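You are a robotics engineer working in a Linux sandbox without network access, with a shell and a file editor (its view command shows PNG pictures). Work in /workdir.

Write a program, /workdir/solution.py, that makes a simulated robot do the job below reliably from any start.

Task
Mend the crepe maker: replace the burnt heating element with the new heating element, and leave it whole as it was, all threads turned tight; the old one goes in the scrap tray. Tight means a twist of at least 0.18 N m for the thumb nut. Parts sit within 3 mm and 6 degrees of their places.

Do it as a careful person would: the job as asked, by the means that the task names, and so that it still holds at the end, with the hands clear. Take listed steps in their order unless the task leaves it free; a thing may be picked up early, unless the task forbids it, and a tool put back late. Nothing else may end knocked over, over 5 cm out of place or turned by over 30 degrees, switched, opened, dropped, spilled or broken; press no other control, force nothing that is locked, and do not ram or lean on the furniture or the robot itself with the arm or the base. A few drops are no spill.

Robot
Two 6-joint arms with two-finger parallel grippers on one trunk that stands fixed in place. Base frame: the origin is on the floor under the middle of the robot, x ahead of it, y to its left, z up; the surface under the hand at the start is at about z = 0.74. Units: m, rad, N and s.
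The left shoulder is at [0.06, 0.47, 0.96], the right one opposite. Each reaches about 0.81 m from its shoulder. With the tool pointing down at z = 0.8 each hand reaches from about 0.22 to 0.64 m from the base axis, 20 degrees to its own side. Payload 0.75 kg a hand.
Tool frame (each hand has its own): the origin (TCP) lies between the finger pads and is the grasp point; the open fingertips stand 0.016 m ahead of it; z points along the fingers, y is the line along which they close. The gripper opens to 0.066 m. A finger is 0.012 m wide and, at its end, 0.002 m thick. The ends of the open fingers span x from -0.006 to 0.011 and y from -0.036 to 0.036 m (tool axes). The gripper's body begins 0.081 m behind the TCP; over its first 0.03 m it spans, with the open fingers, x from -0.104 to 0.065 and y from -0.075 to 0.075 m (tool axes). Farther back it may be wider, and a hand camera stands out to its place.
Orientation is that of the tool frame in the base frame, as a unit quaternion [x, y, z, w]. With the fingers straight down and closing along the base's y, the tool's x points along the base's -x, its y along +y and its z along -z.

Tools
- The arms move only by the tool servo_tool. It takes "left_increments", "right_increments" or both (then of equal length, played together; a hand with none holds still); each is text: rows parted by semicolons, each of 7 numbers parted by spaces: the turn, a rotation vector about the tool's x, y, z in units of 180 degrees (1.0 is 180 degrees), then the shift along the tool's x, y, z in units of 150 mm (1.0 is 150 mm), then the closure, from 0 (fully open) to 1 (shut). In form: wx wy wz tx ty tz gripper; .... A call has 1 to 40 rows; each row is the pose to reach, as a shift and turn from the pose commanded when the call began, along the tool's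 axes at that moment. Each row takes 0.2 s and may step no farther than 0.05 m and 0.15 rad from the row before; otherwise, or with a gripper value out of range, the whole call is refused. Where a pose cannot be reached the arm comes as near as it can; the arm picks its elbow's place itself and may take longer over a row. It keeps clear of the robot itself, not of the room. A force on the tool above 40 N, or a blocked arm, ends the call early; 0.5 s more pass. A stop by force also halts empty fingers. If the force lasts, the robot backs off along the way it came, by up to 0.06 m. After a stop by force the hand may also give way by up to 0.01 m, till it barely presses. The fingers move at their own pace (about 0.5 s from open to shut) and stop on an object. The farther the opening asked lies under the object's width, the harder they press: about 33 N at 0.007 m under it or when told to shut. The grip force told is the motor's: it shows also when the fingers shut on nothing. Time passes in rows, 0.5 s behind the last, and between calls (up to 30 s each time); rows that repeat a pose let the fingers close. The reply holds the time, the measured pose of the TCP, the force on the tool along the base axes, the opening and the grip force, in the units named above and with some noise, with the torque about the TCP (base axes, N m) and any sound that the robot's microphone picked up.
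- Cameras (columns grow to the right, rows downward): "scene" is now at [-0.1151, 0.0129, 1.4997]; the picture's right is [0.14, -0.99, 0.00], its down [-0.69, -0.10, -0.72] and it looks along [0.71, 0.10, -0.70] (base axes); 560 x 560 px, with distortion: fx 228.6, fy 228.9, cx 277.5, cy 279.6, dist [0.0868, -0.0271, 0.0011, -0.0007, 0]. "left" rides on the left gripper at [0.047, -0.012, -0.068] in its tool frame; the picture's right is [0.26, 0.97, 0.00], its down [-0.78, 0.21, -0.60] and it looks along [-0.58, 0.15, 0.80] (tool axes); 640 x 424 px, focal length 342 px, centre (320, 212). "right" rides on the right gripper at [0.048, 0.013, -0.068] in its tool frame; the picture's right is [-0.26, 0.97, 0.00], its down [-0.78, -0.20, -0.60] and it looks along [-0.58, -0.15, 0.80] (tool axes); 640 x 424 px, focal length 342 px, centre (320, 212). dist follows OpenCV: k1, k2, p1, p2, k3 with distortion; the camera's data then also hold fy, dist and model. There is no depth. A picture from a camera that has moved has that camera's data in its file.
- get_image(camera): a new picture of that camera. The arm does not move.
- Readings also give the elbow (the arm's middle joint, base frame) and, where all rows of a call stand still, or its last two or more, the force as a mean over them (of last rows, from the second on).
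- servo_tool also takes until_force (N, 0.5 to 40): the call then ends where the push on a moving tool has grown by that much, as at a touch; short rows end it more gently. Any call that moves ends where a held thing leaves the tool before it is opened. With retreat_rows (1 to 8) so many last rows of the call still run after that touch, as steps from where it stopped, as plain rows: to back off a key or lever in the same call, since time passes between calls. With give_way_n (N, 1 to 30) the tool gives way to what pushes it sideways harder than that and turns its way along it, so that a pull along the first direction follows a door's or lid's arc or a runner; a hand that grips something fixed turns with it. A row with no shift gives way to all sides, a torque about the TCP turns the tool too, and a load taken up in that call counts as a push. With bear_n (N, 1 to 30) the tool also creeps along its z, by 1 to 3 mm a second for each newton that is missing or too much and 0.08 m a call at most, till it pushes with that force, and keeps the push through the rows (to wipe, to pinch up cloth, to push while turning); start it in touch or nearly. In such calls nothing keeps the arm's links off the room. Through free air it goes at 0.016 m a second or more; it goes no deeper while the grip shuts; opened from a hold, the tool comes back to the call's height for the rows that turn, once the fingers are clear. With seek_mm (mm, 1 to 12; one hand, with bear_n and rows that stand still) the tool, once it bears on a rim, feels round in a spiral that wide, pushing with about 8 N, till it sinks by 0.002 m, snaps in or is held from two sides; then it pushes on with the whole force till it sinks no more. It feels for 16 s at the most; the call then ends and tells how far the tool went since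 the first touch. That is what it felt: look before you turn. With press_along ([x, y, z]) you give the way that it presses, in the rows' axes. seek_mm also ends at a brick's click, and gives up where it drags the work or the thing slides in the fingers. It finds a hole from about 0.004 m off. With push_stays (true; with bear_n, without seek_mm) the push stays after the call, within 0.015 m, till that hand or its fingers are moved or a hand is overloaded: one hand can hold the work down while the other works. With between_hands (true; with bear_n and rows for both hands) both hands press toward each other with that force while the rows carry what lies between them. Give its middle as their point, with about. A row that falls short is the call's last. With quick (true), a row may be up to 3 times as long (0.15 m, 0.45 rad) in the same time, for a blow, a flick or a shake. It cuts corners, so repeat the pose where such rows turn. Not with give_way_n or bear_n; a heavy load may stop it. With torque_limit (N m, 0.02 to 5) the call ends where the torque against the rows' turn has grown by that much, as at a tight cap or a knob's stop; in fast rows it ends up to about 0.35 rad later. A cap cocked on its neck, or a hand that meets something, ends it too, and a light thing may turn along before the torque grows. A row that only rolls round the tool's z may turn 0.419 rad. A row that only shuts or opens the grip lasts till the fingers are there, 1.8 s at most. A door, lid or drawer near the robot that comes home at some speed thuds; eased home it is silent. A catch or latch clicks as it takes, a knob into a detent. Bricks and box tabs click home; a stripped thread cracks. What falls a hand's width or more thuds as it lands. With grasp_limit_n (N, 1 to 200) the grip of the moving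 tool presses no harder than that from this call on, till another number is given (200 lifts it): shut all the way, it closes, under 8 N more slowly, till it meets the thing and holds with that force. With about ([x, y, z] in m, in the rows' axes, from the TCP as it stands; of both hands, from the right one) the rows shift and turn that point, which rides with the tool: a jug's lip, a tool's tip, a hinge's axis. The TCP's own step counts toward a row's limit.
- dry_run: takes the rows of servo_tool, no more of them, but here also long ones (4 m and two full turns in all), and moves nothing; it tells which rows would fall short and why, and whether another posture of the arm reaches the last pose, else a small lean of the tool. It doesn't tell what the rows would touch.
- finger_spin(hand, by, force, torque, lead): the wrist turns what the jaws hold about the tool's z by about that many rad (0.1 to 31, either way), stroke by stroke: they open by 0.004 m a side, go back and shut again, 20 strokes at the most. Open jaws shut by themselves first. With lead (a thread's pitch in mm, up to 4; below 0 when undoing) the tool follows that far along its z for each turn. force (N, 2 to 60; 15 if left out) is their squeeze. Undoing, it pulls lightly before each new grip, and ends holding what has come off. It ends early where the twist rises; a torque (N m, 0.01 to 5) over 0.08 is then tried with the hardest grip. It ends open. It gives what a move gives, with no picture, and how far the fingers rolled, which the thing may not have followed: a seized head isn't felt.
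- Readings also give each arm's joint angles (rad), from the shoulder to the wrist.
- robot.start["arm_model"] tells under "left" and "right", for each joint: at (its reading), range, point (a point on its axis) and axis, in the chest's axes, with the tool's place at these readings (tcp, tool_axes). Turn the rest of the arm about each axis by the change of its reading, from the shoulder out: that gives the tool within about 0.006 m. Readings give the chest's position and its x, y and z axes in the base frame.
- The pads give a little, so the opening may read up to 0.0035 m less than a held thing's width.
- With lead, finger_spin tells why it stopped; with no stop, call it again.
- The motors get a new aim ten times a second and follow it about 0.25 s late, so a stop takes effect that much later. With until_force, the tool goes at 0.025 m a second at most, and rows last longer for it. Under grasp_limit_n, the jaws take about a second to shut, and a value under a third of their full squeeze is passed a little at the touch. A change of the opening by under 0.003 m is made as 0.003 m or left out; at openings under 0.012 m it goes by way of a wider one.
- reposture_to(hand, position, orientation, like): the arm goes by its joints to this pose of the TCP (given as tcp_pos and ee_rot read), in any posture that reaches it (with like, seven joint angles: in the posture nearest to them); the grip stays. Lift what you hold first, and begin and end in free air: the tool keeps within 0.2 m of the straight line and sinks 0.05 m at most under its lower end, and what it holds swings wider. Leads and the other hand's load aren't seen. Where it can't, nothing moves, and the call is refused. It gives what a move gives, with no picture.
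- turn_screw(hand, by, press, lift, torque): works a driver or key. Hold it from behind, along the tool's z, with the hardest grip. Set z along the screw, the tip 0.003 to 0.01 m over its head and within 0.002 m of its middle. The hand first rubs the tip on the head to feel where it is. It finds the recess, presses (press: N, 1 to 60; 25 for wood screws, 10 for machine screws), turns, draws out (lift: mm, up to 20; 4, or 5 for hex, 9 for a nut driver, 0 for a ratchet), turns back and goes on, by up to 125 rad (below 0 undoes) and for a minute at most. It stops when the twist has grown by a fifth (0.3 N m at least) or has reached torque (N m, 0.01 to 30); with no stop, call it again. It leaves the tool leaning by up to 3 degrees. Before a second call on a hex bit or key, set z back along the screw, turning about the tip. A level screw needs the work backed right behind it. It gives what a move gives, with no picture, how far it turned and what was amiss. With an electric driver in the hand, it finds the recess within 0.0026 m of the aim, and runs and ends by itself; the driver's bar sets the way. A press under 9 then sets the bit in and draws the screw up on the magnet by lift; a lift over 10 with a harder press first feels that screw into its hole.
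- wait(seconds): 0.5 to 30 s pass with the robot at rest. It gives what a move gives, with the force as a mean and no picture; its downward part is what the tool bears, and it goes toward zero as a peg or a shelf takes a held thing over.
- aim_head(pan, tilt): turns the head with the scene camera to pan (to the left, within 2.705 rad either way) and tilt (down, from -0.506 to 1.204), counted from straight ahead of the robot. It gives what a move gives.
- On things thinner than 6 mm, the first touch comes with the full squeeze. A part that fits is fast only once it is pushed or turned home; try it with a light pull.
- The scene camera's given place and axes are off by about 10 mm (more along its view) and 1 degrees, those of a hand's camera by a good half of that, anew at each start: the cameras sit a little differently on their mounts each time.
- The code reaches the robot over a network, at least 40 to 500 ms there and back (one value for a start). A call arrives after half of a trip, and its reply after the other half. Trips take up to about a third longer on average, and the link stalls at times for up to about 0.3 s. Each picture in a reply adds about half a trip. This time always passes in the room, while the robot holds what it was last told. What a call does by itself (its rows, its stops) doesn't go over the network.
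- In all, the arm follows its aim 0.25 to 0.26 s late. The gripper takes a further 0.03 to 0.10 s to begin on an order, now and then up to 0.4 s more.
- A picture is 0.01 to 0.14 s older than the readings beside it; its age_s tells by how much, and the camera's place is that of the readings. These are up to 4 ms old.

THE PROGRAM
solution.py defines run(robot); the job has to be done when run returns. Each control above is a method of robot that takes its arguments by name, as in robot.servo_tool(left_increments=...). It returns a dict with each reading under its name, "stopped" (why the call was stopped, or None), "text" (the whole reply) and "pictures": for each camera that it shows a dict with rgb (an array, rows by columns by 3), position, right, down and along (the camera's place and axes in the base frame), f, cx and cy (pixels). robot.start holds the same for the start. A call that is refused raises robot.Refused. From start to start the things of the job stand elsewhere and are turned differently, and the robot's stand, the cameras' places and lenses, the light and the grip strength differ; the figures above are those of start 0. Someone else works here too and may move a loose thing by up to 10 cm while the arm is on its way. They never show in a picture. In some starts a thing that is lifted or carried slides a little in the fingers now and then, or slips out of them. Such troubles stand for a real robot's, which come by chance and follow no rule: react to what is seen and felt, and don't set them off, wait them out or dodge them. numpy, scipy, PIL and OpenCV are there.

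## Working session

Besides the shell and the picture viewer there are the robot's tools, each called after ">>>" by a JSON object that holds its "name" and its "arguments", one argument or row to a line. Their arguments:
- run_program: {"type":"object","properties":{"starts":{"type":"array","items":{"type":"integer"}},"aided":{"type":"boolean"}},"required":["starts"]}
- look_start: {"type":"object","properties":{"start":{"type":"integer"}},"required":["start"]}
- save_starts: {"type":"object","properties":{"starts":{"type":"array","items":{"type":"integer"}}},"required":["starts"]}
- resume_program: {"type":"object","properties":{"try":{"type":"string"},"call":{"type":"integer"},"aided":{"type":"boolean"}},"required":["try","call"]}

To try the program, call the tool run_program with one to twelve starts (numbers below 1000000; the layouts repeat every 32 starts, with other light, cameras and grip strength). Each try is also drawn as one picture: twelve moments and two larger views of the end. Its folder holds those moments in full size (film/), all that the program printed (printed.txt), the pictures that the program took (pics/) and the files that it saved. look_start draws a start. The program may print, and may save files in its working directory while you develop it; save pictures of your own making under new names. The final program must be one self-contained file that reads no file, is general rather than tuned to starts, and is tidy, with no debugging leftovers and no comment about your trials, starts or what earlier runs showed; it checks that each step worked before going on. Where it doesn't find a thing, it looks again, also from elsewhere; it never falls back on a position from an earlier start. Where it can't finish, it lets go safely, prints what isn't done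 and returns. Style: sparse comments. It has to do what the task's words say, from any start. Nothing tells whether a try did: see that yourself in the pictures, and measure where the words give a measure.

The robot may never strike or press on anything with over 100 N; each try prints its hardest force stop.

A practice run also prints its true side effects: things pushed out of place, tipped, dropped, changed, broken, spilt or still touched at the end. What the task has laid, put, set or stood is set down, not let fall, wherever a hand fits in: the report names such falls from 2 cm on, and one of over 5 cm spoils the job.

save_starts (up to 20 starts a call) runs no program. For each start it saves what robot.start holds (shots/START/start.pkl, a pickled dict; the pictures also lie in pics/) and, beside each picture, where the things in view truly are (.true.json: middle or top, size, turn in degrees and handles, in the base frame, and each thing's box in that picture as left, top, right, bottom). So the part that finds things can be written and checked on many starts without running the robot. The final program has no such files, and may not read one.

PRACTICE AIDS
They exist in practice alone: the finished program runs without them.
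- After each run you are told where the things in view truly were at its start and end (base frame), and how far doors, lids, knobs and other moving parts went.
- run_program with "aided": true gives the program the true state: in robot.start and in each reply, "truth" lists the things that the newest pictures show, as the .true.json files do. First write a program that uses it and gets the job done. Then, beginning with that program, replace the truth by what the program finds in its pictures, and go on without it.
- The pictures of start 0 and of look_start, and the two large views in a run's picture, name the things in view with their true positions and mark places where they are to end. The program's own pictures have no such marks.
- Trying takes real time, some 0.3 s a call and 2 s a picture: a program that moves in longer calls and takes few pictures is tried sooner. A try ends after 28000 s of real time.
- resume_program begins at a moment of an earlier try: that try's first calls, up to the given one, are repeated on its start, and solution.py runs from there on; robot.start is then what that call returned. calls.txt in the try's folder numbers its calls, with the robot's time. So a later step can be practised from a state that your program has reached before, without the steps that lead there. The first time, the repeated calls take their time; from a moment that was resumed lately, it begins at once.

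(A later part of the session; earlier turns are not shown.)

```bash
cd /workdir/dev; cat src/70_job.py src/90_run.py devhead.py devrun.py
```

```text
# ---------------------------------------------------------------- the job

EAR = 0.13
PLUG_MOUTH, BAR_MOUTHS, PLATE_MOUTH = 11 * MM, (23.5 * MM, 11.5 * MM), 19.5 * MM
OVER_STUDS = 0.07


def ears(M):
    return apply(M, [(-EAR, 0, 0), (EAR, 0, 0)])


def towed(M, g, goal):
    """The poses that the maker takes while its ear on the side g is drawn straight to goal."""
    ear, tail, way = apply(M, (g * EAR, 0, 0)), apply(M, (-g * 0.2, 0, 0)), []
    for p in np.linspace(ear, goal, int(norm(goal - ear) / 0.012) + 2)[1:]:
        ahead = unit(p - tail)
        tail = p - (0.2 + EAR) * ahead
        way.append(flat(*(p - EAR * ahead), np.arctan2(g * ahead[1], g * ahead[0])))
    return way


class Job(Nuts):
    def prepare(self):
        for arm in self.arms:
            arm.grip = 0.0
        self.rig.move({arm: arm.route(down((0.36, 0.42 * arm.side, 0.97))) for arm in self.arms}, free=True)
        for arm in self.arms:
            for x, y in ((0.3, 0.3), (0.34, 0.55), (0.25, 0.45)):
                if arm.find_mount():
                    break
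                arm.swing(down((x, y * arm.side, 0.97), 0.6 * arm.side))
        self.find_maker()
        self.home = self.rig.anchor
        self.survey(self.new, self.tray)

    # sliding the maker

    def tow_plan(self, goal, futile):
        """Which hand is to take which ear, how, and where to draw it, to bring the maker nearer to goal."""
        M = self.rig.anchor
        room = self.room_beside(self.footprints()[1:])
        least = min(room[cells(apply(P, MAKER_FOOT))].min() for P in (M, goal))
        misses = dict(zip((-1, 1), ears(goal) - ears(M)))
        for share, g in ((s, g) for s in (1, 0.7, 0.4) for g in sorted(misses, key=lambda g: -norm(misses[g]))):
            end = apply(M, (g * EAR, 0, 0)) + share * misses[g]
            way = towed(M, g, end)
            foot = np.array([apply(P, MAKER_FOOT) for P in way])
            if (norm(share * misses[g]) < 0.014 or room[cells(foot)].min() < min(least - 0.004, 0.008)
                    or not self.table.over(foot, 0.05).all()):
                continue
            for pitch, arm in ((p, arm) for p in np.arange(0, 0.65, 0.1) for arm in self.arms):
                grip = tips((g * EAR, 0, 0.106), np.pi * (arm.side < 0), pitch) @ up(0.007)
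                if (arm, g) not in futile and all(arm.reaches(P @ grip, raised(P @ grip), spare=0.7) for P in (M, way[-1])):
                    return arm, g, grip, end
        return None

    def tow(self, arm, g, grip, end):
        self.alone(arm)
        arm.grip = closure(0.056)
        arm.swing(self.rig.anchor @ grip @ up(-0.045), CLEAR)
        self.see(arm, need=True)
        M = self.rig.anchor
        arm.approach(M @ grip)
        arm.fingers(0)
        if not arm.holds(0.0355):
            raise Trouble('the fingers missed the ear of the plate')
        way = [up(0.002) @ P @ grip for P in towed(M, g, end)]
        if self.rig.play({arm: arm.path(way)}) and norm(np.array(arm.read('force'))) < 33:
            short = (way[-1] - arm.pose)[:3, 3] * (1, 1, 0)
            self.rig.play({arm: [tf(short * t) @ arm.aim for t in (0.4, 0.8, 1.1)]})
        say('tow', arm.name, g, '%.0f' % (tilt_of(grip) / DEG), np.round((way[-1] - arm.pose)[:3, 3] * 1e3), arm.read('force'), arm.opening)
        self.rig.ease(arm)
        arm.fingers(0.056)
        self.rig.set_anchor(towed(M, g, np.r_[apply(arm.pose, PAD)[:2], TABLE])[-1])
        arm.line(arm.pose @ up(-0.045))
        if not (self.face(arm, apply(self.rig.anchor, (0.06 * g, 0, 0.1)), 0.27) and self.see(arm, moved=True).maker_seen):
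            self.find_maker()

    def slide(self, goal, good_enough):
        futile = []
        for _ in range(7):
            log('slide', mmdeg(self.rig.anchor), mmdeg(goal))
            if good_enough():
                return True
            plan, before = self.tow_plan(goal, futile), ears(self.rig.anchor)
            if plan is None:
                return False
            self.tow(*plan)
            if norm(ears(self.rig.anchor) - before).max() < 0.008:
                futile.append(plan[:2])
        return good_enough()

    def draw_near(self):
        """Slides the maker to where the left hand reaches all of it from above and both hands reach its handles."""
        if not self.workable(self.rig.anchor, 0.8):
            bench = self.bench()
            if bench is None:
                raise Trouble('there is no room to work on the maker')
            self.slide(bench, lambda: norm(ears(bench) - ears(self.rig.anchor)).max() < 0.06 and self.workable(self.rig.anchor, 0.8))
            self.survey()
        self.plan_parks()
        for distance, turn in ((0.3, 0.0), (0.2, 0.5)):
            if self.face(self.right, apply(self.rig.anchor, (0.1, 0, 0.1)), distance, turn):
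                self.see(self.right)

    def make_room(self, part):
        """Slides the maker away from a part that lies too close to it to be taken."""
        M = self.rig.anchor
        x, y, z = apply(inv(M), part.centre)
        way = -np.sign(x) * X if abs(x) - 0.03 > abs(y) else -np.sign(y) * Y
        goal = M @ tf(0.045 * way)
        if self.plate.fitted and z < 0.08 and max(abs(x), abs(y)) < 0.26:
            self.slide(goal, lambda: norm(ears(goal) - ears(self.rig.anchor)).max() < 0.02)

    def slide_back(self):
        near = lambda limit: norm(ears(self.home) - ears(self.rig.anchor)).max() < limit
        if not self.slide(self.home, lambda: near(0.03)) and not near(0.05):
            raise Trouble('the maker is not back where it stood')

    # the plate

    @property
    def holes(self):
        return {arm: np.array([-arm.side * EAR, 0, 0.031]) for arm in self.arms}

    def handle_grips(self, other_end):
        """For each hand, how it can hold the plate both where it is and at the other end, or None."""
        plate = self.plate
        if plate.astray:
            self.search(plate)
        if plate.fitted:
            plate.pose = self.seat(plate)
        plate.pose = plate.pose @ rz(np.pi * (plate.pose[1, 0] > 0))
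        options = {arm: [self.handle_grip(arm, plate.pose, other_end, spare=s) for s in (1.0, 0.6, 0.2)] for arm in self.arms}
        return {arm: next((G for G in options[arm] if G is not None), None) for arm in self.arms[::-1]}

    def drag_plate(self):
        """Slides the plate over the table to its park, with whichever hand reaches it."""
        plate = self.plate
        for arm, grip in self.handle_grips(plate.park).items():
            if grip is not None:
                self.take(arm, plate, grip)
                over = up(max(0.0, plate.pose[2, 3] - TABLE) + MM) @ plate.park
                arm.line(arm.placing(over), step=0.01)
                return self.let_go(arm)
        raise Trouble('the plate is out of reach')

    def take_plate(self, other_end):
        """Takes the plate by both handles, each hand after its own look."""
        plate, seen = self.plate, {}
        if any(grip is None for grip in self.handle_grips(other_end).values()) and not plate.fitted:
            self.drag_plate()
        for arm, grip in self.handle_grips(other_end).items():
            if grip is None:
                raise Trouble('a handle of the plate is out of reach')
            arm.grip = 0.0
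            arm.swing(plate.pose @ grip @ up(-0.07), CLEAR)
            for back in (0.025, 0.0):
                pic = self.see(arm, need=plate.fitted)
                if plate.fitted:
                    plate.pose = self.seat(plate)
                elif not self.spot(arm, pic, plate, reach=40):
                    self.lose(plate, 'where it was')
                arm.line(plate.pose @ grip @ up(-back), step=0.012)
            arm.settle(plate.pose @ grip)
            seen[arm] = plate.pose
        self.rig.play({arm: [0.0] for arm in self.arms})
        if not all(arm.holds(plate.width) for arm in self.arms):
            raise Trouble('the fingers missed a handle of the plate')
        for arm in self.arms:
            self.attach(arm, plate, seen[arm])

    def carry_plate(self, place, hover):
        """Lifts the plate over the studs, carries it and brings it down to hover over a place."""
        P, top = self.borne(self.holes), self.seat(self.plate)[2, 3] + OVER_STUDS
        if P[2, 3] < top - 0.01:
            self.bring(self.holes, up(0.022) @ P)
        for Q, step in ((flat(*P[:2, 3], top, yaw_of(P)), 0.018), (flat(*place[:2, 3], top, yaw_of(place)), 0.022),
                        (up(hover) @ place, 0.018)):
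            self.bring(self.holes, Q, step=step)
            for arm in self.arms:
                self.see(arm)
            log('plate', mmdeg(self.borne(self.holes)), [arm.read('force') for arm in self.arms])

    def leave_plate(self, place):
        self.bring(self.holes, up(-0.002) @ place, free=False)
        self.plate.pose = self.borne(self.holes)
        log('plate down', mmdeg(inv(place) @ self.plate.pose), [arm.read('force') for arm in self.arms])
        self.rig.ease(*self.arms)
        for arm in self.arms:
            arm.load = None
        self.rig.play({arm: [OPEN] for arm in self.arms})
        self.rig.move({arm: arm.path([arm.pose @ up(-0.04)]) for arm in self.arms}, free=True)

    def park_plate(self):
        plate = self.plate
        self.carry_plate(plate.park, 0.014)
        self.leave_plate(plate.park)
        plate.astray = not self.spot(self.left, self.left.look(), plate)

    def plate_off(self):
        if self.plate.fitted and not self.workable(self.rig.anchor, 0.4):
            self.draw_near()
        self.take_plate(self.plate.park)
        self.park_plate()

    def plate_on(self):
        plate = self.plate
        self.take_plate(self.seat(plate))
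        self.carry_plate(self.seat(plate), PLATE_MOUTH + 0.022)
        self.slip_on(self.holes, PLATE_MOUTH, deep=True)
        self.leave_plate(self.seat(plate))
        plate.fitted, plate.astray = True, False
        for arm in self.arms:
            self.check_seated(arm, plate)

    # the inside

    def remove(self, part):
        """Takes a part out of the maker and lays it aside."""
        arm = self.left
        self.look_up(part)
        if part.fitted:
            self.plan_parks()
            if part.shape is NUT:
                self.unscrew(part)
            else:
                part.pose = self.seat(part)
                self.take(arm, part, part.grips[0])
                if part is self.old:
                    self.unplug()
                arm.line(up(0.03) @ arm.pose, step=0.008, free=False)
                self.lift(arm, 0.02)
            self.lay(arm, [part.park])
        self.stow(part)

    def unplug(self):
        arm, P = self.left, self.left.pose
        for force in (12, 20, 28, 36, 44, 52):
            self.rig.move({arm: [blend(arm.aim, arm.pressing(P, force * Z), t) for t in (0.5, 1)]})
            say('pull', force, arm.read('force'), np.round((arm.pose - P)[:3, 3] * 1e3, 1))
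            if (arm.pose - P)[2, 3] > 0.005:
                return
        raise Trouble('the burnt element does not come out')

    def plug_in(self):
        arm, new = self.left, self.new
        self.offer(new, self.seat(new), PLUG_MOUTH + 0.01)
        self.slip_on({arm: new.spot}, PLUG_MOUTH, oriented=True)
        P = arm.placing(self.seat(new))
        for force in (8, 16, 24, 30, 35):
            self.rig.play({arm: [blend(arm.aim, arm.pressing(P, -force * Z), t) for t in (0.33, 0.66, 1)]})
            self.see(arm)
            say('push', force, arm.read('force'), np.round(self.offset(arm, new.spot) * 1e3, 1), extra(self.rig.now))
            if force > 20 and self.offset(arm, new.spot)[2] < MM:
                return self.leave_seated(arm)
        raise Trouble('the new element does not go home')

    def bar_on(self):
        arm, bar = self.left, self.bar
        self.offer(bar, self.seat(bar), BAR_MOUTHS[0])
        for mouth in BAR_MOUTHS:
            self.slip_on({arm: ORIGIN}, mouth, oriented=True)
        self.bring({arm: ORIGIN}, up(-MM) @ self.seat(bar), free=False)
        self.leave_seated(arm)

    def screw_on(self, nut):
        self.look_up(nut)
        if not nut.fitted:
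            self.perch(nut)
        self.tighten(nut)

    def tray_places(self):
        """Poses of an element that lies flat in the tray, those nearest to its middle first."""
        shifts = sorted(((x, y, 0.004) for x in (0, -0.012, 0.012) for y in (0, -0.012, 0.012)), key=lambda s: norm(np.array(s)))
        return [self.tray.pose @ tf(shift) @ rz(yaw) @ tf((0, 0.006, 0)) for shift in shifts for yaw in np.arange(24) * np.pi / 12]

    def scrap(self):
        for _ in range(5):
            self.search(self.tray)
            self.ready(self.old)
            inside = apply(inv(self.tray.pose) @ self.old.pose, np.vstack([hoops(76), patch(20, -88, -62)]))
            say('in tray', np.abs(inside).max(0))
            if np.all(np.abs(inside) < (0.109, 0.109, 0.016)):
                return
            self.transfer(self.old, self.tray_places())
        raise Trouble('the burnt element does not lie inside the tray')

    def steps(self):
        left, right, inner = self.nuts
        return [('find the maker and the parts', self.prepare),
                ('draw the maker within reach', self.draw_near),
                ('lay the new element ready', lambda: self.stow(self.new)),
                ('take the left thumb nut off', lambda: self.remove(left)),
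                ('take the right thumb nut off', lambda: self.remove(right)),
                ('lift the plate off', self.plate_off),
                ('take the inner thumb nut off', lambda: self.remove(inner)),
                ('take the clamp bar off', lambda: self.remove(self.bar)),
                ('pull the burnt element out', lambda: self.remove(self.old)),
                ('plug the new element in', self.plug_in),
                ('put the clamp bar back', self.bar_on),
                ('screw the inner thumb nut tight', lambda: self.screw_on(inner)),
                ('put the plate back', self.plate_on),
                ('screw the left thumb nut tight', lambda: self.screw_on(left)),
                ('screw the right thumb nut tight', lambda: self.screw_on(right)),
                ('lay the burnt element in the scrap tray', self.scrap),
                ('slide the maker back', self.slide_back)]

    # mishaps

    def set_down(self, arms):
        """Puts what the hands hold down at its park or, failing that, where it is."""
        part = arms[0].load
        try:
            if len(arms) == 2:
                return self.park_plate()
            if part is not self.plate:
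                if arms[0].pose[2, 3] < CLEAR - 0.03:
                    self.lift(arms[0])
                P = arms[0].load_pose
                free = self.free_places(part.foot, P[:2, 3], np.arange(6) * np.pi / 3, self.footprints() + [apply(P, part.foot)], 0.015)
                return self.lay(arms[0], [part.park] * int(norm((P - part.park)[:2, 3]) > 0.04) + list(free)[:300:3])
        except Trouble as trouble:
            print(trouble)
        if any(arm.load for arm in arms):
            self.let_go(*(arm for arm in arms if arm.load))

    def clear_hands(self):
        """Stops pressing, sets down what is held, and lifts the hands clear."""
        self.rig.ease(*self.arms)
        for arm in self.arms:
            if not arm.load and arm.grip == 1 and arm.opening > 0.004:
                arm.fingers(arm.opening + 0.014)
            if not arm.load and arm.pose[2, 3] < CLEAR - 0.01:
                back = arm.pose @ up(-0.03 * arm.reaches(arm.pose @ up(-0.03)))
                self.rig.play({arm: arm.path([back, arm.above(back, CLEAR)])})
        holders = [arm for arm in self.arms if arm.load]
        if holders:
            self.set_down(holders)

    def recover(self):
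        self.clear_hands()
        part, self.hemmed_in = self.hemmed_in, None
        if part:
            self.make_room(part)
        if self.maker_missed:
            self.find_maker()
            if self.plate.fitted and self.old.fitted:
                self.draw_near()

    def retire(self):
        self.clear_hands()
        self.rest(*self.arms)


def run(robot):
    job = Job(robot)

    def attempt(name, step, tries):
        for count in range(tries):
            try:
                if count:
                    job.recover()
                step()
                return True
            except (Trouble, robot.Refused) as trouble:
                print('%s: %s' % (name, trouble))
        return False

    steps = job.steps()
    while steps and attempt(*steps[0], tries=6):
        steps.pop(0)
    undone = [name for name, _ in steps]
    if not attempt('take the hands away', job.retire, tries=3):
        undone.append('take the hands away')
    print('Not done: ' + '; '.join(undone) if undone else 'Done.')


# ---------------------------------------------------------------- development only
import pickle, os, time
np.set_printoptions(precision=4, suppress=True, linewidth=200)
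LOGF = open('log.txt', 'a'); LOG = []; NPIC = [0]
def log(*a):
    print(*a, file=LOGF, flush=True)
def say(*a):
    log('**', *a)
    if str(a[0]).startswith(('!!', 'Trace')): print(*a)
def extra(r):
    return ' | '.join(l for l in r['text'].split('\n') if not l.startswith(('left_', 'right_', 'chest', 'head', 'clock')) and 'joints allow' not in l)
def mmdeg(T):
    return np.round(twist(T) * [1e3, 1e3, 1e3, 1 / DEG, 1 / DEG, 1 / DEG], 1)
NCALL = [0]; T0 = time.time()
START = int(os.getcwd().split('start')[-1]) if 'start' in os.getcwd() else -1
def _call(self, tool, **kw):
    r = getattr(self.robot, tool)(**kw); NCALL[0] += 1
    self.now = {**self.now, **r}
    hs = [h for h in SIDE if h + '_increments' in kw or kw.get('hand') == h] or (list(SIDE) if tool == 'wait' else [])
    opts = {k: (v if 'incr' not in k else v.count(';') + 1) for k, v in kw.items()}
    s = '#%d %.1f %s %s' % (NCALL[0], r.get('clock', 0), tool[:6], ' '.join('%s=%s' % (k.replace('_increments', ''), v) for k, v in opts.items()))
    for h in hs:
        a = getattr(self, h)
        s += ' %s%s F%s T%s op %.1f/%.0f' % (h[0].upper(), np.round(a.pose[:3, 3] * 1e3, 1), r[h + '_force'], r[h + '_wrist_torque'], r[h + '_opening'] * 1e3, r[h + '_grip_force'])
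    log(s, r.get('stopped') or '', extra(r), 'rt%d' % (time.time() - T0))
    return r
Rig.call = _call
def _picture(self, camera):
    r = self.robot.get_image(camera=camera); NCALL[0] += 1
    NPIC[0] += 1; self.now = {**self.now, **r}
    if NPIC[0] == 1: log(list(r))
    arm = getattr(self, camera, None)
    pickle.dump(dict(pic={**r['pictures'][camera], 'rgb': cv2.imencode('.jpg', r['pictures'][camera]['rgb'], [1, 95])[1]}, anchor=self.anchor, cam=camera, last={k: v for k, v in self.now.items() if k != 'pictures'}, truth=r.get('truth'), call=NCALL[0],
                     mount=arm and arm.mount, error=arm and arm.error), open('v%03d.pkl' % NPIC[0], 'wb'))
    self.truth = r.get('truth')
    log('#%d pic %d %s' % (NCALL[0], NPIC[0], camera))
    return Picture(r['pictures'][camera])
Rig.picture = _picture
def dump_state(job, name):
    rig = job.rig; plain = lambda o: {k: (v.name if k == 'load' and v else v) for k, v in vars(o).items() if k not in ('rig', 'shape', 'foot', 'grips', 'upright', 'middle', 'turns', 'seat', 'spot', 'width', 'weight')}
    st = dict(arms={h: plain(getattr(rig, h)) for h in SIDE}, parts={p.name: plain(p) for p in job.parts}, home=job.home, table=job.table and vars(job.table), call=NCALL[0], rig={k: getattr(rig, k) for k in ('state', 'doubt', 'anchor')})
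    pickle.dump(st, open('state_%s.pkl' % name, 'wb')); log('STATE', name, 'call', NCALL[0], 'rt', int(time.time() - T0))
def load_state(job, path):
    st = pickle.load(open(path, 'rb')); rig = job.rig
    for h in SIDE:
        arm = getattr(rig, h); vars(arm).update(st['arms'][h])
        arm.load = next((p for p in job.parts if p.name == arm.load), None)
    vars(rig).update(st['rig']); job.home = st['home']; job.table = Table.__new__(Table); vars(job.table).update(st['table'])
    for p in job.parts: vars(p).update(st['parts'][p.name])
    NCALL[0] = st['call']
def things(rig, *names):
    return [t['centre'] + [t['yaw'], t['tilt']] for t in getattr(rig, 'truth', None) or [] if any(n in t['name'] for n in names) and 'centre' in t]
def truth(rig, name, t=None):
    return [flat(*x['centre'][:2], x['foot_top_z'][0], x['yaw'] * DEG) for x in (t or rig.truth) if x['name'] == name]

_play = Rig.play
def play(self, aims, free=False, **o):
    q0 = {a: (a.q, a.joints_of(a.aim)) for a in aims}
    r = _play(self, aims, free, **o)
    with open('moves.pkl', 'ab') as f:
        for a, p in aims.items():
            pickle.dump(dict(call=NCALL[0], arm=a.name, free=free, q0=q0[a][0], aim0=q0[a][1], cmd=[inverse(a.side, T) for T in p if np.ndim(T)], q=a.q, F=a.read('force'), T=a.read('wrist_torque'), ok=r, op=a.opening), f)
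    return r
Rig.play = play


RESUME = @RESUME@
def run(robot):
    import traceback
    job = Job(robot); rig = job.rig
    steps = job.steps() + [("retire", job.retire)]; first, last = 0, @LAST@
    if RESUME:
        first = RESUME[1]; load_state(job, '/workdir/runs/%s_start%d/state_%d.pkl' % (RESUME[0], START, first))
    for k in range(first, min(last, len(steps))):
        name, step = steps[k]
        for attempt in range(@TRIES@):
            try:
                if attempt: job.recover()
                step(); break
            except (Trouble, robot.Refused) as t:
                say('!! %s: %s (call %d)' % (name, t, NCALL[0]))
            except Exception:
                say(traceback.format_exc()); return
        else:
            return
        dump_state(job, k + 1)
    print('end', NCALL[0], rig.now['clock'], int(time.time() - T0))
```

```bash
cd /workdir/runs; for d in 017_*; do echo $d; grep -E '^\*\* (push|pull|seated new)' $d/log.txt | cut -c1-170 | head -14; done
```

```text
017_start101
** pull 12 [-0.2, 1.0, -6.7] [ 0.7 -0.1  3.3]
** pull 20 [-4.6, 2.3, -9.8] [0.7 0.4 8.1]
** push 8 [0.7, -2.9, 10.6] [-0.3  0.2  0.2] taken
** push 16 [2.5, -3.3, 18.8] [-0.2  0.2  0.2] taken
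** push 24 [2.1, -4.2, 29.0] [-0.2  0.2  0. ] taken
** seated new element 0.88 [ 0.4 -0.3 -0.5 -0.7  0.2 -0.5] [-0.3 -0.1  0.5]
017_start74
** pull 12 [-1.3, 0.1, -6.6] [-0.1 -0.   2.4]
** pull 20 [-4.8, 3.1, -10.2] [-0.2 -0.2  5.2]
** push 8 [2.5, -2.2, 8.3] [ 0.9 -0.4  0.3] taken
** push 16 [4.0, -1.7, 16.0] [ 0.8 -0.2  0.5] taken
** push 24 [0.0, 1.9, 23.6] [ 0.7 -0.2  0.7] taken
** seated new element 0.88 [-0.  -0.8  0.2 -1.   0.8 -0.2] [-0.1 -0.6  1.5]
017_start75
** pull 12 [-1.1, -0.6, -5.6] [ 0.1 -0.6  4.3]
** pull 20 [-5.0, 1.6, -8.7] [ 0.1 -0.8  8. ]
** push 8 [0.6, -1.6, 9.7] [-0.3 -0.1  0.5] taken
** push 16 [-3.5, 1.4, 20.5] [-0.3 -0.1  0.6] taken
** push 24 [-2.6, 0.5, 29.9] [-0.3 -0.1  0.7] taken
** seated new element 0.92 [-0.1 -0.1  0.  -0.1  0.3 -0.1] [-0.2 -0.1  0.1]
017_start78
** pull 12 [-0.5, 0.8, -6.4] [ 0.8 -0.2  2.8]
** pull 20 [-3.7, 2.0, -9.0] [ 0.9 -0.2  6. ]
** push 8 [-2.9, 2.4, 5.7] [0.2 0.3 0.2] taken
** push 16 [-0.1, 2.3, 17.0] [0.3 0.3 0.4] taken
** push 24 [0.1, 0.2, 21.1] [0.4 0.4 0.6] taken
** seated new element 0.91 [ 0.1  0.1  0.7  0.6  0.5 -0.2] [ 0.  -0.1 -0.1]
017_start82
** pull 12 [-0.2, -0.5, -8.1] [ 0.1 -0.3  1.5]
** pull 20 [-1.8, 1.8, -8.9] [0.2 0.  4.6]
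** pull 28 [-8.3, 6.9, -11.9] [ 0.4 -0.4  8.5]
** push 8 [-0.1, -0.6, 8.7] [ 0.2  0.2 -0.3] taken
** push 16 [1.2, 0.4, 19.5] [ 0.6  0.2 -0.3] taken
** push 24 [-0.1, -0.9, 25.9] [ 0.6  0.2 -0.3] taken
** seated new element 0.84 [ 0.3  0.1  0.2 -0.   0.3 -0.1] [0.2 0.1 0.3]
017_start83
** pull 12 [0.0, 0.3, -4.0] [ 0.2 -0.5  1.6]
** pull 20 [-2.8, 2.2, -10.0] [ 0.3 -0.5  4.3]
** pull 28 [-5.7, 5.7, -11.8] [ 0.4 -0.6  9.2]
** push 8 [-0.9, -1.0, 3.7] [ 0.4 -0.3  0.1] taken
** push 16 [1.0, -1.8, 16.4] [ 0.4 -0.2 -0.2] taken
** push 24 [0.1, -0.8, 26.0] [ 0.4 -0.1  0.1] taken
** seated new element 0.90 [-0.  -0.2  0.9  0.4  0.4 -0.1] [-0.1 -0.3  0.3]
017_start85
** pull 12 [-1.1, 1.5, -7.9] [-0.2 -0.3  2.8]
** pull 20 [-3.8, 3.8, -9.5] [-0.2 -0.4  7. ]
** push 8 [0.3, 1.0, 10.0] [-0.5  0.1  0.7] taken
** push 16 [1.0, 0.0, 22.2] [ 0.  -0.1  1.1] taken
** push 24 [0.1, -1.5, 32.0] [ 0.3 -0.1  1.1] taken
** push 30 [-2.2, -0.3, 32.2] [ 0.3 -0.1  1.3] taken
** push 35 [6.0, -4.0, 27.1] [ 0.6 -0.3  0.9] taken
** seated new element 0.91 [ 0.5 -0.7  1.5  0.6  0.6 -0.5] [-0.1 -0.9  0.8]
017_start86
017_start89
** pull 12 [-1.7, 1.2, -6.1] [-0.2  0.3  1.5]
** pull 20 [-5.3, 4.4, -10.1] [-0.1  0.   6.9]
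** push 8 [1.9, -2.6, 14.1] [-0.8  0.2  1.4] taken
** push 16 [2.6, -2.2, 22.3] [-0.9  0.3  1.6] taken
** push 24 [1.6, -2.4, 32.7] [-0.9  0.3  1.7] taken
** push 30 [-2.1, 1.5, 2.2] [-1.   0.2  2.2] taken
** push 35 [-2.4, 1.4, 2.6] [-1.1  0.3  2.3] taken
** push 8 [0.2, 0.1, 14.7] [-1.   0.2  2.1] taken
** push 16 [0.8, 0.0, 23.2] [-1.   0.2  2.1] taken
** push 24 [0.4, -0.6, 30.1] [-1.   0.3  2.3] taken
** push 30 [3.9, -2.6, 23.4] [-1.1 -0.   2.5] taken
** push 35 [2.4, -3.1, 30.7] [-1.1  0.1  2.5] taken
** push 8 [0.4, 0.5, 11.4] [0.8 0.4 1.3] taken
** push 16 [0.5, -1.0, 20.7] [0.8 0.4 1.2] taken
017_start91
** pull 12 [-2.1, 1.5, -8.4] [ 0.4 -0.4  1. ]
** pull 20 [-3.7, 2.4, -10.5] [ 0.4 -0.6  5.6]
017_start95
** pull 12 [-2.7, 0.7, -6.5] [ 0.6 -0.4  2.8]
** pull 20 [-3.3, 2.8, -9.9] [ 0.8 -0.4  7.1]
** push 8 [0.5, -1.1, 12.6] [0.2 0.  1.8] taken
** push 16 [-1.5, 0.6, 23.2] [0.2 0.1 1.9] taken
** push 24 [0.9, -0.2, 23.2] [0.3 0.2 1.8] taken
** push 30 [2.8, -1.6, 28.6] [0.3 0.3 2.1] taken
** push 35 [7.6, -5.0, 27.5] [0.4 0.1 2. ] taken
** push 8 [1.8, -1.6, 15.6] [0.6 0.4 1.2] taken
** push 16 [0.6, -0.2, 24.2] [0.3 0.5 2.4] taken
** push 24 [-2.1, 1.1, 31.7] [0.3 0.5 2.5] taken
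** push 30 [4.2, -2.1, 30.9] [0.5 0.1 2.3] taken
** push 35 [4.0, -2.0, 33.1] [0.4 0.1 2.4] taken
** push 8 [-0.7, 0.4, 11.9] [0.3 0.7 2.1] taken
** push 16 [-0.4, 1.0, 25.6] [0.5 0.6 1.9] taken
017_start97
```

```bash
cd /workdir/runs; cat 017_start89/printed.txt | cut -c1-400 | head -60; cat /workdir/dev/sim.py
```

```text
!! plug the new element in: the new element does not go home (call 262)
!! plug the new element in: the new element does not go home (call 305)
!! plug the new element in: the new element does not go home (call 346)
!! plug the new element in: the new element does not go home (call 383)
!! plug the new element in: the new element does not go home (call 441)
!! plug the new element in: the new element does not go home (call 483)
"""Kinematic stand-in: runs solution.py against an ideal robot. usage: sim.py START [DROP_CHANCE SEED]"""
import sys,os,pickle,json,numpy as np,types,time
from scipy.spatial.transform import Rotation as Rot
start=int(sys.argv[1]); CH=float(sys.argv[2]) if len(sys.argv)>2 else 0; rng=np.random.default_rng([start,int(sys.argv[3]) if len(sys.argv)>3 else 0])
os.makedirs(f'/tmp/sim_start{start}',exist_ok=True); os.chdir(f'/tmp/sim_start{start}')
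for f in os.listdir('.'): os.remove(f)
S=types.ModuleType('s'); exec(compile(open('/workdir/solution.py').read(),'solution.py','exec'),S.__dict__)
sys.path.insert(0,'/workdir/dev'); from lay import layout
from numpy import pi
tf,inv,up,rx,ry,rz,flat,apply,norm,TABLE=S.tf,S.inv,S.up,S.rx,S.ry,S.rz,S.flat,S.apply,S.norm,S.TABLE
class Refused(Exception): pass
J=[None]; L=layout(start)
tr=lambda n:flat(*L[n]['centre'][:2],TABLE,np.radians(L[n]['yaw']))
TB=pickle.load(open('/workdir/dev/tables.pkl','rb'))[start]
W={}; HELD={}; DROPS=[]
def true(p):
    for h,(q,rel) in HELD.items():
        if q is p: return r.T[h]@rel
    return W[p] if p in W else J[0].seat(p)
def lower(p,P):
    j=J[0]; things=[(S.HOUSING,j.rig.anchor)]+[(q.shape,true(q)) for q in j.parts[:-1] if q is not p]
    P=up(TABLE-p.shape.cloud(P)[:,2].min())@P
    while min(s.distance(p.shape.cloud(inv(T)@P)).min() for s,T in things)<0: P=up(.001)@P
    return P
def settle(p,P,thrown=False):
    j=J[0]; c=apply(P,p.middle); d=c-apply(j.seat(p),p.middle)
    if not thrown and norm(d[:2])<(.005 if d[2]>-.004 else .04) and d[2]<.016: W.pop(p,None); return
    t=S.tilt_of(P); b=np.arctan2(P[1,2],P[0,2])
    if thrown: c=c+np.r_[rng.normal(0,.025 if p.shape is S.NUT else .012,2),0]; c[:2]=np.clip(c[:2],j.table.low+.02,j.table.high-.02)
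    if p.shape is S.NUT:
        t=rng.choice([0,.8,pi/2,pi/2,pi]) if thrown else 0 if t<.58 else .8 if t<1.1 else pi/2 if t<2.04 else pi
        A=rz(rng.uniform(0,7) if thrown else b)@ry(t)
    else:
        A=rz(np.arctan2(P[1,0],P[0,0])+thrown*rng.normal(0,.25))@rx(pi/2*(p.shape is S.BAR and (rng.random()<.5 if thrown else abs(P[2,1])>.89)))
    Q=lower(p,tf(c)@A@tf(-p.middle))
    if p.shape is not S.NUT and p.shape.cloud(Q)[:,2].min()>TABLE+.01 and thrown:
        Q=min((lower(p,tf(c)@tf(w=a*np.array([np.cos(k),np.sin(k),0]))@A@tf(-p.middle)) for a in(0,.15,.3,.45) for k in np.arange(8)*pi/4),key=lambda Q:apply(Q,p.middle)[2])
    W[p]=Q
    if thrown: DROPS.append(p.name); S.log('DROP',p.name,np.round(apply(inv(j.rig.anchor)@Q,p.middle)*1e3),'tilt %.0f'%np.degrees(S.tilt_of(Q)))
class Robot:
    Refused=Refused
    def __init__(s):
        s.start=pickle.load(open(f'/workdir/shots/{start}/start.pkl','rb')); s.start['truth']=list(L.values())
        s.T={h:tf(s.start[h+'_tcp_pos'],Rot.from_quat(s.start[h+'_ee_rot']).as_rotvec()) for h in S.SIDE}; s.op={h:.066 for h in S.SIDE}; s.t=0; s.C=dict(s.T); s.rows=0; s.F=0
    def reply(s,**k):
        r=dict(s.start); r.update(text='',stopped=None,clock=s.t); r.update(k)
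        for h in S.SIDE:
            r[h+'_tcp_pos']=list(s.T[h][:3,3]); r[h+'_ee_rot']=list(Rot.from_matrix(s.T[h][:3,:3]).as_quat()); r[h+'_opening']=s.op[h]; r[h+'_force']=[0,0,s.F]
            r[h+'_joint angles']=list(np.insert(S.inverse(S.SIDE[h],s.T[h]),2,0)); r[h+'_wrist_torque']=[0,0,0.5*(s.op[h]<.03)]
        return r
    def shut(s,h):
        j=J[0]; p=apply(s.T[h],S.PAD); c=[(norm(apply(j.rig.anchor,(g*.13,0,.1))-p),.0355,None) for g in(-1,1) if j.plate.fitted and .05<s.op[h]<.06]
        for part in j.parts[:-1]:
            P=true(part); w=part.span(inv(P)@s.T[h])
            c+=[(norm(apply(P,part.spot*(g,1,1)+(x,0,0))-p),w,part) for g in(-1,1) for x in((0,.03,-.03,.065,-.065) if part is j.bar else(0,))]
        d,w,part=min(c,key=lambda c:c[0])
        if d>.014: return 0
        if part: HELD[h]=part,inv(s.T[h])@true(part)
        return w
    def drop(s,h,thrown=False):
        if h in HELD:
            p=HELD[h][0]; P=true(p); del HELD[h]
            if not HELD: settle(p,P,thrown)
    def servo_tool(s,**k):
        n=0; stopped='torque' if 'torque_limit' in k else None; s.F=0
        for h in S.SIDE:
            if h+'_increments' not in k: continue
            rows=[np.array(r.split(),float) for r in k[h+'_increments'].split(';')]; A=s.C[h]; B=A; qr=S.inverse(S.SIDE[h],s.T[h]); n=len(rows); q0=S.inverse(S.SIDE[h],A)
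            assert n<=40
            if 'torque_limit' in k: rows=rows[:5]
            slip=h in HELD and n>7 and all(r[6]==1 for r in rows) and max(norm(r[3:6]) for r in rows)>.5 and DROPS.count(HELD[h][0].name)<2 and rng.random()<CH
            if slip: rows=rows[:1+int(rng.random()**1.5*n)]; stopped='left the tool'
            for r in rows:
                C=A@tf(r[3:6]*.15,r[:3]*pi); d=S.twist(inv(B)@C); B=C; q=S.inverse(S.SIDE[h],C)
                assert norm(d[:3])<=.05 and (norm(d[3:])<=.15 or (norm(d[3:5])<.003 and abs(d[5])<.419)),(h,d)
                assert np.all(q>S.LOW-.1) and np.all(q<S.HIGH+.1) and np.abs(q-q0).max()<.6,(h,q,q0); q0=q; qr=np.clip(qr,q-S.FRICTION*.9,q+S.FRICTION*.9)
                s.C[h]=B; s.T[h]=S.forward(S.SIDE[h],qr-getattr(J[0].rig,h).sag(qr)); o=.066*(1-r[6])
                if o>.001: s.drop(h); s.op[h]=o
                elif h not in HELD and s.op[h]>.001 and abs(s.op[h]-.0355)>1e-6: s.op[h]=s.shut(h)
            if slip: s.drop(h,True); s.op[h]=0
            if stopped and 'tool' in stopped: s.C[h]=s.T[h]
            if h in HELD and HELD[h][0] is J[0].plate and len(HELD)==1 and (lower(J[0].plate,true(J[0].plate))-true(J[0].plate))[2,3]>0: s.F=12
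        s.t+=.2*n+.7; s.rows+=n
        return s.reply(stopped=stopped)
    def get_image(s,camera):
        p=dict(s.start['pictures'][camera])
        if camera in S.SIDE:
            C=s.T[camera]@S.MOUNT[camera]; p.update(position=C[:3,3],right=C[:3,0],down=C[:3,1],along=C[:3,2]); p['rgb']=p['rgb'][:40,:40]
        return s.reply(pictures={camera:p})
    def wait(s,seconds): s.t+=seconds; return s.reply()
    def aim_head(s,**k): return s.reply()
_find=S.find
def find(pic,shape,T,*a,**k):
    if pic.w==560 and J[0].home is None: return _find(pic,shape,T,*a,**k)
    ps=[p for p in J[0].parts if p.shape is shape]
    if ps:
        p=min(ps,key=lambda p:norm(apply(true(p)-T,p.middle))); P=true(p)
        if shape is S.NUT: P=tf(apply(P,p.middle))@tf(w=Rot.align_vectors([P[:3,2]],[T[:3,2]])[0].as_rotvec())@tf(w=S.rotvec(T))@tf(-p.middle)
        elif shape is not S.ELEMENT: P=min((P@tf(p.middle)@t@tf(-p.middle) for t in(np.eye(4),rz(pi),rx(pi),ry(pi))),key=lambda Q:norm(S.rotvec(inv(Q)@T)))
        if norm(apply(P-T,p.middle))>.025 or norm(S.rotvec(inv(P)@T))>.4: return S.Fit(inv(pic.pose)@T,np.eye(6),.2,20.)
        T=P
    return S.Fit(inv(pic.pose)@T,np.eye(6)*1e6,1.,200.)
S.find=find
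def scan(pic,shape,poses,size,*a,**k):
    if pic.w==560: return [tr('crepe maker housing')]
    return [true(p) for p in J[0].parts if shape in(p.shape,S.CORES.get(p.shape)) and np.abs(apply(true(p)-poses[0],p.middle)[:2]).max()<size]
S.scan=scan; S.spin=lambda pic,shape,core,T:T; S.in_view=lambda *a:1; S.Picture.blank=lambda *a:None
S.Arm.find_mount=lambda s:True
def rt(s,pic):
    if s.home is None: s.rig.anchor=tr('crepe maker housing')
    t=S.Table.__new__(S.Table); vars(t).update(TB['table']); t.tray=TB['tray']; t.rings=lambda:[S.levelled(W[p],p.middle) for p in(s.new,s.old) if p in W]; return t
S.Job.read_table=rt
S.dump_state=lambda j,k:S.log('STATE',k,S.NCALL,r.t)
S.say=lambda *a:(S.log('**',*a),print(start,*a) if str(a[0]).startswith(('!!','Trace')) and 'slipped' not in a[0] else 0)
_init=S.Job.__init__
def init(s,r):
    _init(s,r); J[0]=s; W[s.new]=flat(*TB['new'][:2,3],TABLE,S.yaw_of(TB['new'])); W[s.tray]=TB['tray']
S.Job.__init__=init
t0=time.time(); r=Robot(); S.run(r); print(start,'left out:',[p.name for p in W if p not in(J[0].old,J[0].tray)],round(r.t),'s',S.NCALL,S.NPIC,len(DROPS),'drops','cpu %.0f'%(time.time()-t0))
if os.environ.get('POST'): exec(open(os.environ['POST']).read())
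```

```bash
cd /workdir/dev; cat lib.py t19.py t21.py t14.py lg.sh sub.py; grep -nE 'STATE|\*\*|seek|found|spot burnt' ../runs/017_start91/log.txt | sed -n '/STATE 8/,$p' | cut -c1-150 | head -90
```

```text
import glob, pickle, json, sys, os, time
sys.path.insert(0,'/workdir/dev')
from mont import mont
for _f in sorted(glob.glob('/workdir/dev/src/*.py')): exec(compile(open(_f).read(),_f,'exec'))
np.set_printoptions(precision=4, suppress=True, linewidth=200)
def load(run,k):
    d=pickle.load(open(f'/workdir/runs/{run}/v{k:03d}.pkl','rb'))
    if d['pic']['rgb'].ndim<3: d['pic']['rgb']=cv2.imdecode(d['pic']['rgb'],1)
    return d
log=say=lambda *a:None
def mmdeg(T): return np.round(twist(T) * [1e3, 1e3, 1e3, 1 / DEG, 1 / DEG, 1 / DEG], 1)
def draw(pic,items,sc=1.5,label='',crop=None):
    im=(255*(pic.rgb[...,::-1]/255.)**0.7).astype(np.uint8)
    im=cv2.resize(im,None,fx=sc,fy=sc,interpolation=cv2.INTER_CUBIC)
    for it in items:
        shape,T,col=it[:3]
        uv=outline(pic,shape,T,it[3] if len(it)>3 else ())[2]
        for u in uv: cv2.circle(im,tuple(np.round(((u+.5)*sc-.5)*16).astype(int)),10,col,-1,cv2.LINE_AA,4)
    if crop is not None: im=im[int(crop[1]*sc):int(crop[3]*sc),int(crop[0]*sc):int(crop[2]*sc)].copy()
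    cv2.putText(im,label,(3,14),0,0.5,(0,255,255),1)
    return im
def tool_of(d,h): return tf(d['last'][h+'_tcp_pos'],Rotation.from_quat(d['last'][h+'_ee_rot']).as_rotvec())
def handpic(run,k,mask=True):
    d=load(run,k); pic=Picture(d['pic']); h=d['cam']; s=SIDE[h]; e=d['error']
    q=inverse(s,tool_of(d,h)); pic.tool=forward(s,q+e[:6]); pic.pose=pic.tool@tf(e[6:9],e[9:])@d['mount']
    if mask: mask_fingers(pic,d['mount'],d['last'][h+'_opening'])
    pic.d=d
    return pic
def npics(run): return len(glob.glob(f'/workdir/runs/{run}/v*.pkl'))
def state(run,n): return pickle.load(open(f'/workdir/runs/{run}/state_{n}.pkl','rb'))
def moves(run):
    out=[]
    with open(f'/workdir/runs/{run}/moves.pkl','rb') as f:
        try:
            while True: out.append(pickle.load(f))
        except EOFError: return out
def plot(series,title='',size=(460,300)):
    im=np.full((size[1],size[0],3),255,np.uint8); al=np.vstack([np.c_[x,y] for x,y in series]); lo,hi=np.nanmin(al,0),np.nanmax(al,0)+1e-9
    P=lambda x,y:(int(10+(x-lo[0])/(hi[0]-lo[0])*(size[0]-20)),int(size[1]-10-(y-lo[1])/(hi[1]-lo[1])*(size[1]-30)))
    cv2.line(im,P(lo[0],0),P(hi[0],0),(200,200,200));cv2.line(im,P(0,lo[1]),P(0,hi[1]),(200,200,200))
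    for (x,y),c in zip(series,((200,0,0),(0,0,220),(0,150,0),(0,150,200))):
        for a,b in zip(x,y):
            if np.isfinite(a+b): cv2.circle(im,P(a,b),2,c,-1)
    cv2.putText(im,'%s x %.3g..%.3g y %.3g..%.3g'%(title,lo[0],hi[0],lo[1],hi[1]),(3,14),0,.45,(0,0,0)); return im
from lib import *
import re
def entries(run,pat):
    k=None
    for l in open(f'/workdir/runs/{run}/log.txt',errors='ignore'):
        m=re.match(r'#\d+ pic (\d+)',l)
        if m: k=int(m.group(1))
        m=re.match(pat+r' (\d\.\d\d)',l)
        if m: yield k,float(m.group(1))
def overlay(pic,S,fit,label,sc=0.8,others=()):
    im=draw(pic,[],sc,'%s %.2f %d'%(label,fit.share,fit.count))
    rows,P,uv,normal,w=outline(pic,S,fit.T,others)
    off,st=pic.edges_near(uv,normal,2); good=((st>0.2)&(np.abs(off)<1.3)).any(1)
    for u,g in zip(uv,good): cv2.circle(im,tuple(np.round(((u+.5)*sc-.5)*16).astype(int)),12,(0,255,0) if g else (0,0,255),-1,cv2.LINE_AA,4)
    return im
if __name__=='__main__':
    ims=[]
    for run in ['017_start82','017_start83','017_start85']:
        P=state(run,6)['parts']['plate']['pose']
        for k,sh in sorted(entries(run,'spot plate'),key=lambda e:e[1])[:2]:
            pic=handpic(run,k); ims.append(overlay(pic,PLATE,find(pic,PLATE,P,LYING,(),40),'%s %d was %.2f'%(run[4:],k,sh)))
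        k,sh=min(entries(run,r'\*\* seated plate'),key=lambda e:e[1]); pic=handpic(run,k); M=pic.d['anchor']
        ims.append(overlay(pic,PLATE,find(pic,PLATE,M@up(.0725),TRACKED*(1,1,1,3,3,3),[(HOUSING,M)]),'%s %d was %.2f'%(run[4:],k,sh),others=[(HOUSING,inv(pic.pose)@M)]))
    cv2.imwrite('/workdir/pics/a.png',mont(ims,3))
from t19 import *
FLIP=up(0.0042)@ry(np.pi)@up(-0.0042)
P0=tf(np.array([433.8,497.3,755.2])*MM,np.array([-2.6,-2.6,11.5])*DEG)
ims=[]
for k in (78,79,82):
    pic=handpic('017_start91',k)
    a=find(pic,ELEMENT,P0,LOOSE,(),40); b=find(pic,ELEMENT,pic.pose@a.T@FLIP,LOOSE,(),40)
    ims+=[overlay(pic,ELEMENT,a,'up',1.1),overlay(pic,ELEMENT,b,'flipped',1.1)]; print(mmdeg(pic.pose@b.T),tilt_of(pic.pose@b.T)/DEG)
    if k>78:
        g=cv2.GaussianBlur(pic.rgb[...,0].astype(np.float32),(0,0),1)
        xs,ys=np.meshgrid(np.arange(-20,20.01,.25),np.arange(-88,-62,.25)); Q=np.dstack([xs,ys,0*xs+.5])*MM
        im=pic.sample(pic.project(apply(b.T,Q)),g); m=(im<0.6*np.median(im))&(np.abs(xs)<17)&(np.abs(ys+75)<9)
        for s in (-1,1):
            mm=m&(xs*s>0); print(xs[mm].min(),xs[mm].max(),ys[mm].min(),ys[mm].max())
cv2.imwrite('/workdir/pics/a.png',mont(ims,2))
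from t12 import *
import multiprocessing as mp
CASES=[('016_start65',2,k,'new') for k in [14,15,20,21,24,26,27,28,29,30,31,32,33,34,35,36,37,38]]+[('016_start68',2,k,'new') for k in (14,15,18,19)]+[('016_start68',8,k,'burnt') for k in (112,113)]+[('016_start70',2,k,'new') for k in (14,15,24,25)]+[('016_start70',8,k,'burnt') for k in (94,95)]
CASES+=[('016_start69',2,k,'new') for k in [11,12,18,20,21,30,32,33,34,35,37,38,39,40,41,42,44,45,47,48,49,50,52,53,54,63,64,65,66,67,68,69,70,71,72,74,76,78,80,84,88,92,96,100,104,108,112]]
def one(c):
    run,n,k,name=c; pic=handpic(run,k); job=jobat(run,n,pic); part=next(p for p in job.parts if name in p.name); part.fitted=False
    near=pic.on_level(np.array([320,212-85.]),TABLE); L=[]; lib.log=lambda *a:L.append(' '.join(map(str,a)))
    tr=[t for t in pic.d['truth'] if 'element' in t['name'] and ('burnt' in t['name'])==(name=='burnt')]
    t=time.time(); P=job.recognise(pic,part,near,0.13); t=time.time()-t
    c0=np.array(tr[0]['centre']) if tr else None
    inr=c0 is not None and np.abs(c0-near)[:2].max()<0.14
    err=None if P is None or c0 is None else norm(apply(P,(0,-.006,.0125))-c0)
    tag='--' if P is None and not inr else 'miss' if P is None else 'ok' if err is not None and err<0.02 else 'FALSE'
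    s='%s %d %s %s %.1fs %s %s'%(run,k,name,tag,t,'' if err is None else 'err %.0f tilt %.0f'%(err*1e3,tilt_of(P)/DEG),'' if not tr else 'true tilt %d px %s'%(tr[0]['tilt'],np.round(pic.pixel(c0))))
    return tag,s,L,draw(pic,[] if P is None else [(part.shape,inv(pic.pose)@P,(0,0,255))],0.42,'%s %d %s'%(run[-2:],k,tag))
if __name__=='__main__':
    cv2.setNumThreads(1)
    with mp.Pool(2) as p: R_=p.map(one,CASES,1)
    for tag,s,L,im in R_:
        print(s)
        if len(sys.argv)>1 and tag in sys.argv[1:]:
            for l in L[:3]: print('      ',l)
    from collections import Counter; print(Counter(r[0] for r in R_))
    cv2.imwrite('/workdir/pics/a.png',mont([r[3] for r in R_ if r[0] in('miss','FALSE')][:36] or [R_[0][3]],6))
#!/bin/bash
# lg.sh RUN FROM TO : log between call numbers
awk -v a=$2 -v b=$3 '/^#[0-9]/{n=substr($1,2)+0} n>=a && n<=b' /workdir/runs/$1/log.txt | sed 's/servo_ //; s/  */ /g; s/ rt[0-9]*$//; s/\[ /[/g; s/ \]/]/g; s/\. / /g; s/\.\]/]/g' | cut -c1-${4:-190}
def sub(f,a,b,n=1):
    f=f if '/' in f or f.endswith('.py') else __import__('glob').glob('/workdir/dev/src/'+f+'*')[0]
    s=open(f).read(); assert s.count(a)==n,(f,a,s.count(a)); open(f,'w').write(s.replace(a,b))
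370:STATE 8 call 219 rt 1537
375:spot burnt element 0.96 399 [-0.  -0.   0.3  0.4 -0.2  0. ]
379:** pull 12 [-2.1, 1.5, -8.4] [ 0.4 -0.4  1. ]
381:** pull 20 [-3.7, 2.4, -10.5] [ 0.4 -0.6  5.6]
388:** !! pull the burnt element out: the burnt element has slipped out of the fingers (call 229)
393:seek burnt element 0.54 217 shown 1.00 gap 3.1 [744. 390. 807.] tilt 63
394:seek burnt element 0.48 62 shown 0.30 gap -11.2 [666. 288. 807.] tilt 68
395:seek burnt element 0.44 185 shown 1.00 gap 3.2 [742. 365. 808.] tilt 65
396:seek burnt element 0.43 185 shown 1.00 gap 12.4 [716. 367. 833.] tilt 61
397:seek burnt element 0.41 174 shown 0.91 gap 29.8 [750. 326. 851.] tilt 62
398:seek burnt element 0.41 181 shown 1.00 gap 25.0 [698. 431. 830.] tilt 65
399:seek burnt element 0.38 148 shown 1.00 gap -4.1 [744. 400. 805.] tilt 64
400:seek burnt element 0.38 153 shown 1.00 gap 2.9 [747. 451. 807.] tilt 63
401:seek burnt element 0.38 173 shown 1.00 gap 16.9 [706. 435. 823.] tilt 66
402:seek burnt element 0.38 189 shown 1.00 gap -13.3 [713. 342. 793.] tilt 67
403:seek burnt element 0.34 136 shown 0.90 gap 31.9 [744. 324. 853.] tilt 62
404:seek burnt element 0.36 176 shown 0.95 gap 44.5 [671. 428. 850.] tilt 65
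412:seek burnt element 0.85 233 shown 0.45 gap -2.8 [433. 498. 755.] tilt 1
416:seek burnt element 0.91 394 shown 0.87 gap 0.3 [434. 498. 759.] tilt 4
417:found burnt element [433.8 497.3 755.2  -2.6  -2.6  11.5]
422:spot burnt element 0.67 434 [ 0.3 -1.3 -9.1 -2.2 -0.7  0.7]
423:** !! pull the burnt element out: the burnt element is not where it was (call 240)
429:seek burnt element 0.82 407 shown 0.89 gap 2.1 [433. 497. 761.] tilt 7
433:seek burnt element 0.93 413 shown 0.86 gap -0.3 [433. 496. 759.] tilt 4
434:found burnt element [432.8 495.9 754.8  -2.7  -2.4  11.2]
439:spot burnt element 0.60 376 [  0.6  -0.8 -10.6  -0.7  -0.2   0.7]
440:** !! pull the burnt element out: the burnt element is not where it was (call 248)
446:seek burnt element 0.83 401 shown 0.87 gap 2.0 [432. 497. 761.] tilt 7
450:seek burnt element 0.92 412 shown 0.85 gap -0.1 [433. 496. 759.] tilt 4
451:found burnt element [433.2 496.2 754.8  -2.6  -2.6  11.5]
456:spot burnt element 0.67 436 [ 0.6 -1.2 -7.6 -2.  -0.4  0.7]
457:** !! pull the burnt element out: the burnt element is not where it was (call 256)
463:seek burnt element 0.83 401 shown 0.89 gap 1.3 [432. 496. 760.] tilt 7
467:seek burnt element 0.92 415 shown 0.88 gap -0.7 [433. 496. 759.] tilt 4
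468:found burnt element [432.9 495.9 754.3  -2.6  -2.4  11.4]
473:spot burnt element 0.65 422 [ 0.6 -0.5 -8.5 -2.2 -0.8  0.9]
474:** !! pull the burnt element out: the burnt element is not where it was (call 264)
480:seek burnt element 0.82 389 shown 0.88 gap 1.3 [433. 496. 760.] tilt 7
484:seek burnt element 0.92 414 shown 0.86 gap -0.5 [433. 496. 759.] tilt 4
485:found burnt element [433.  496.3 754.7  -2.8  -2.2  11.4]
490:spot burnt element 0.72 418 [-1.3 -1.1 -7.  -1.1  5.3 -0.1]
494:spot burnt element 0.62 325 [ 4.1  1.2 -0.4  2.3 -6.4 -1. ]
495:** !! pull the burnt element out: the burnt element is not where it was (call 274)
```

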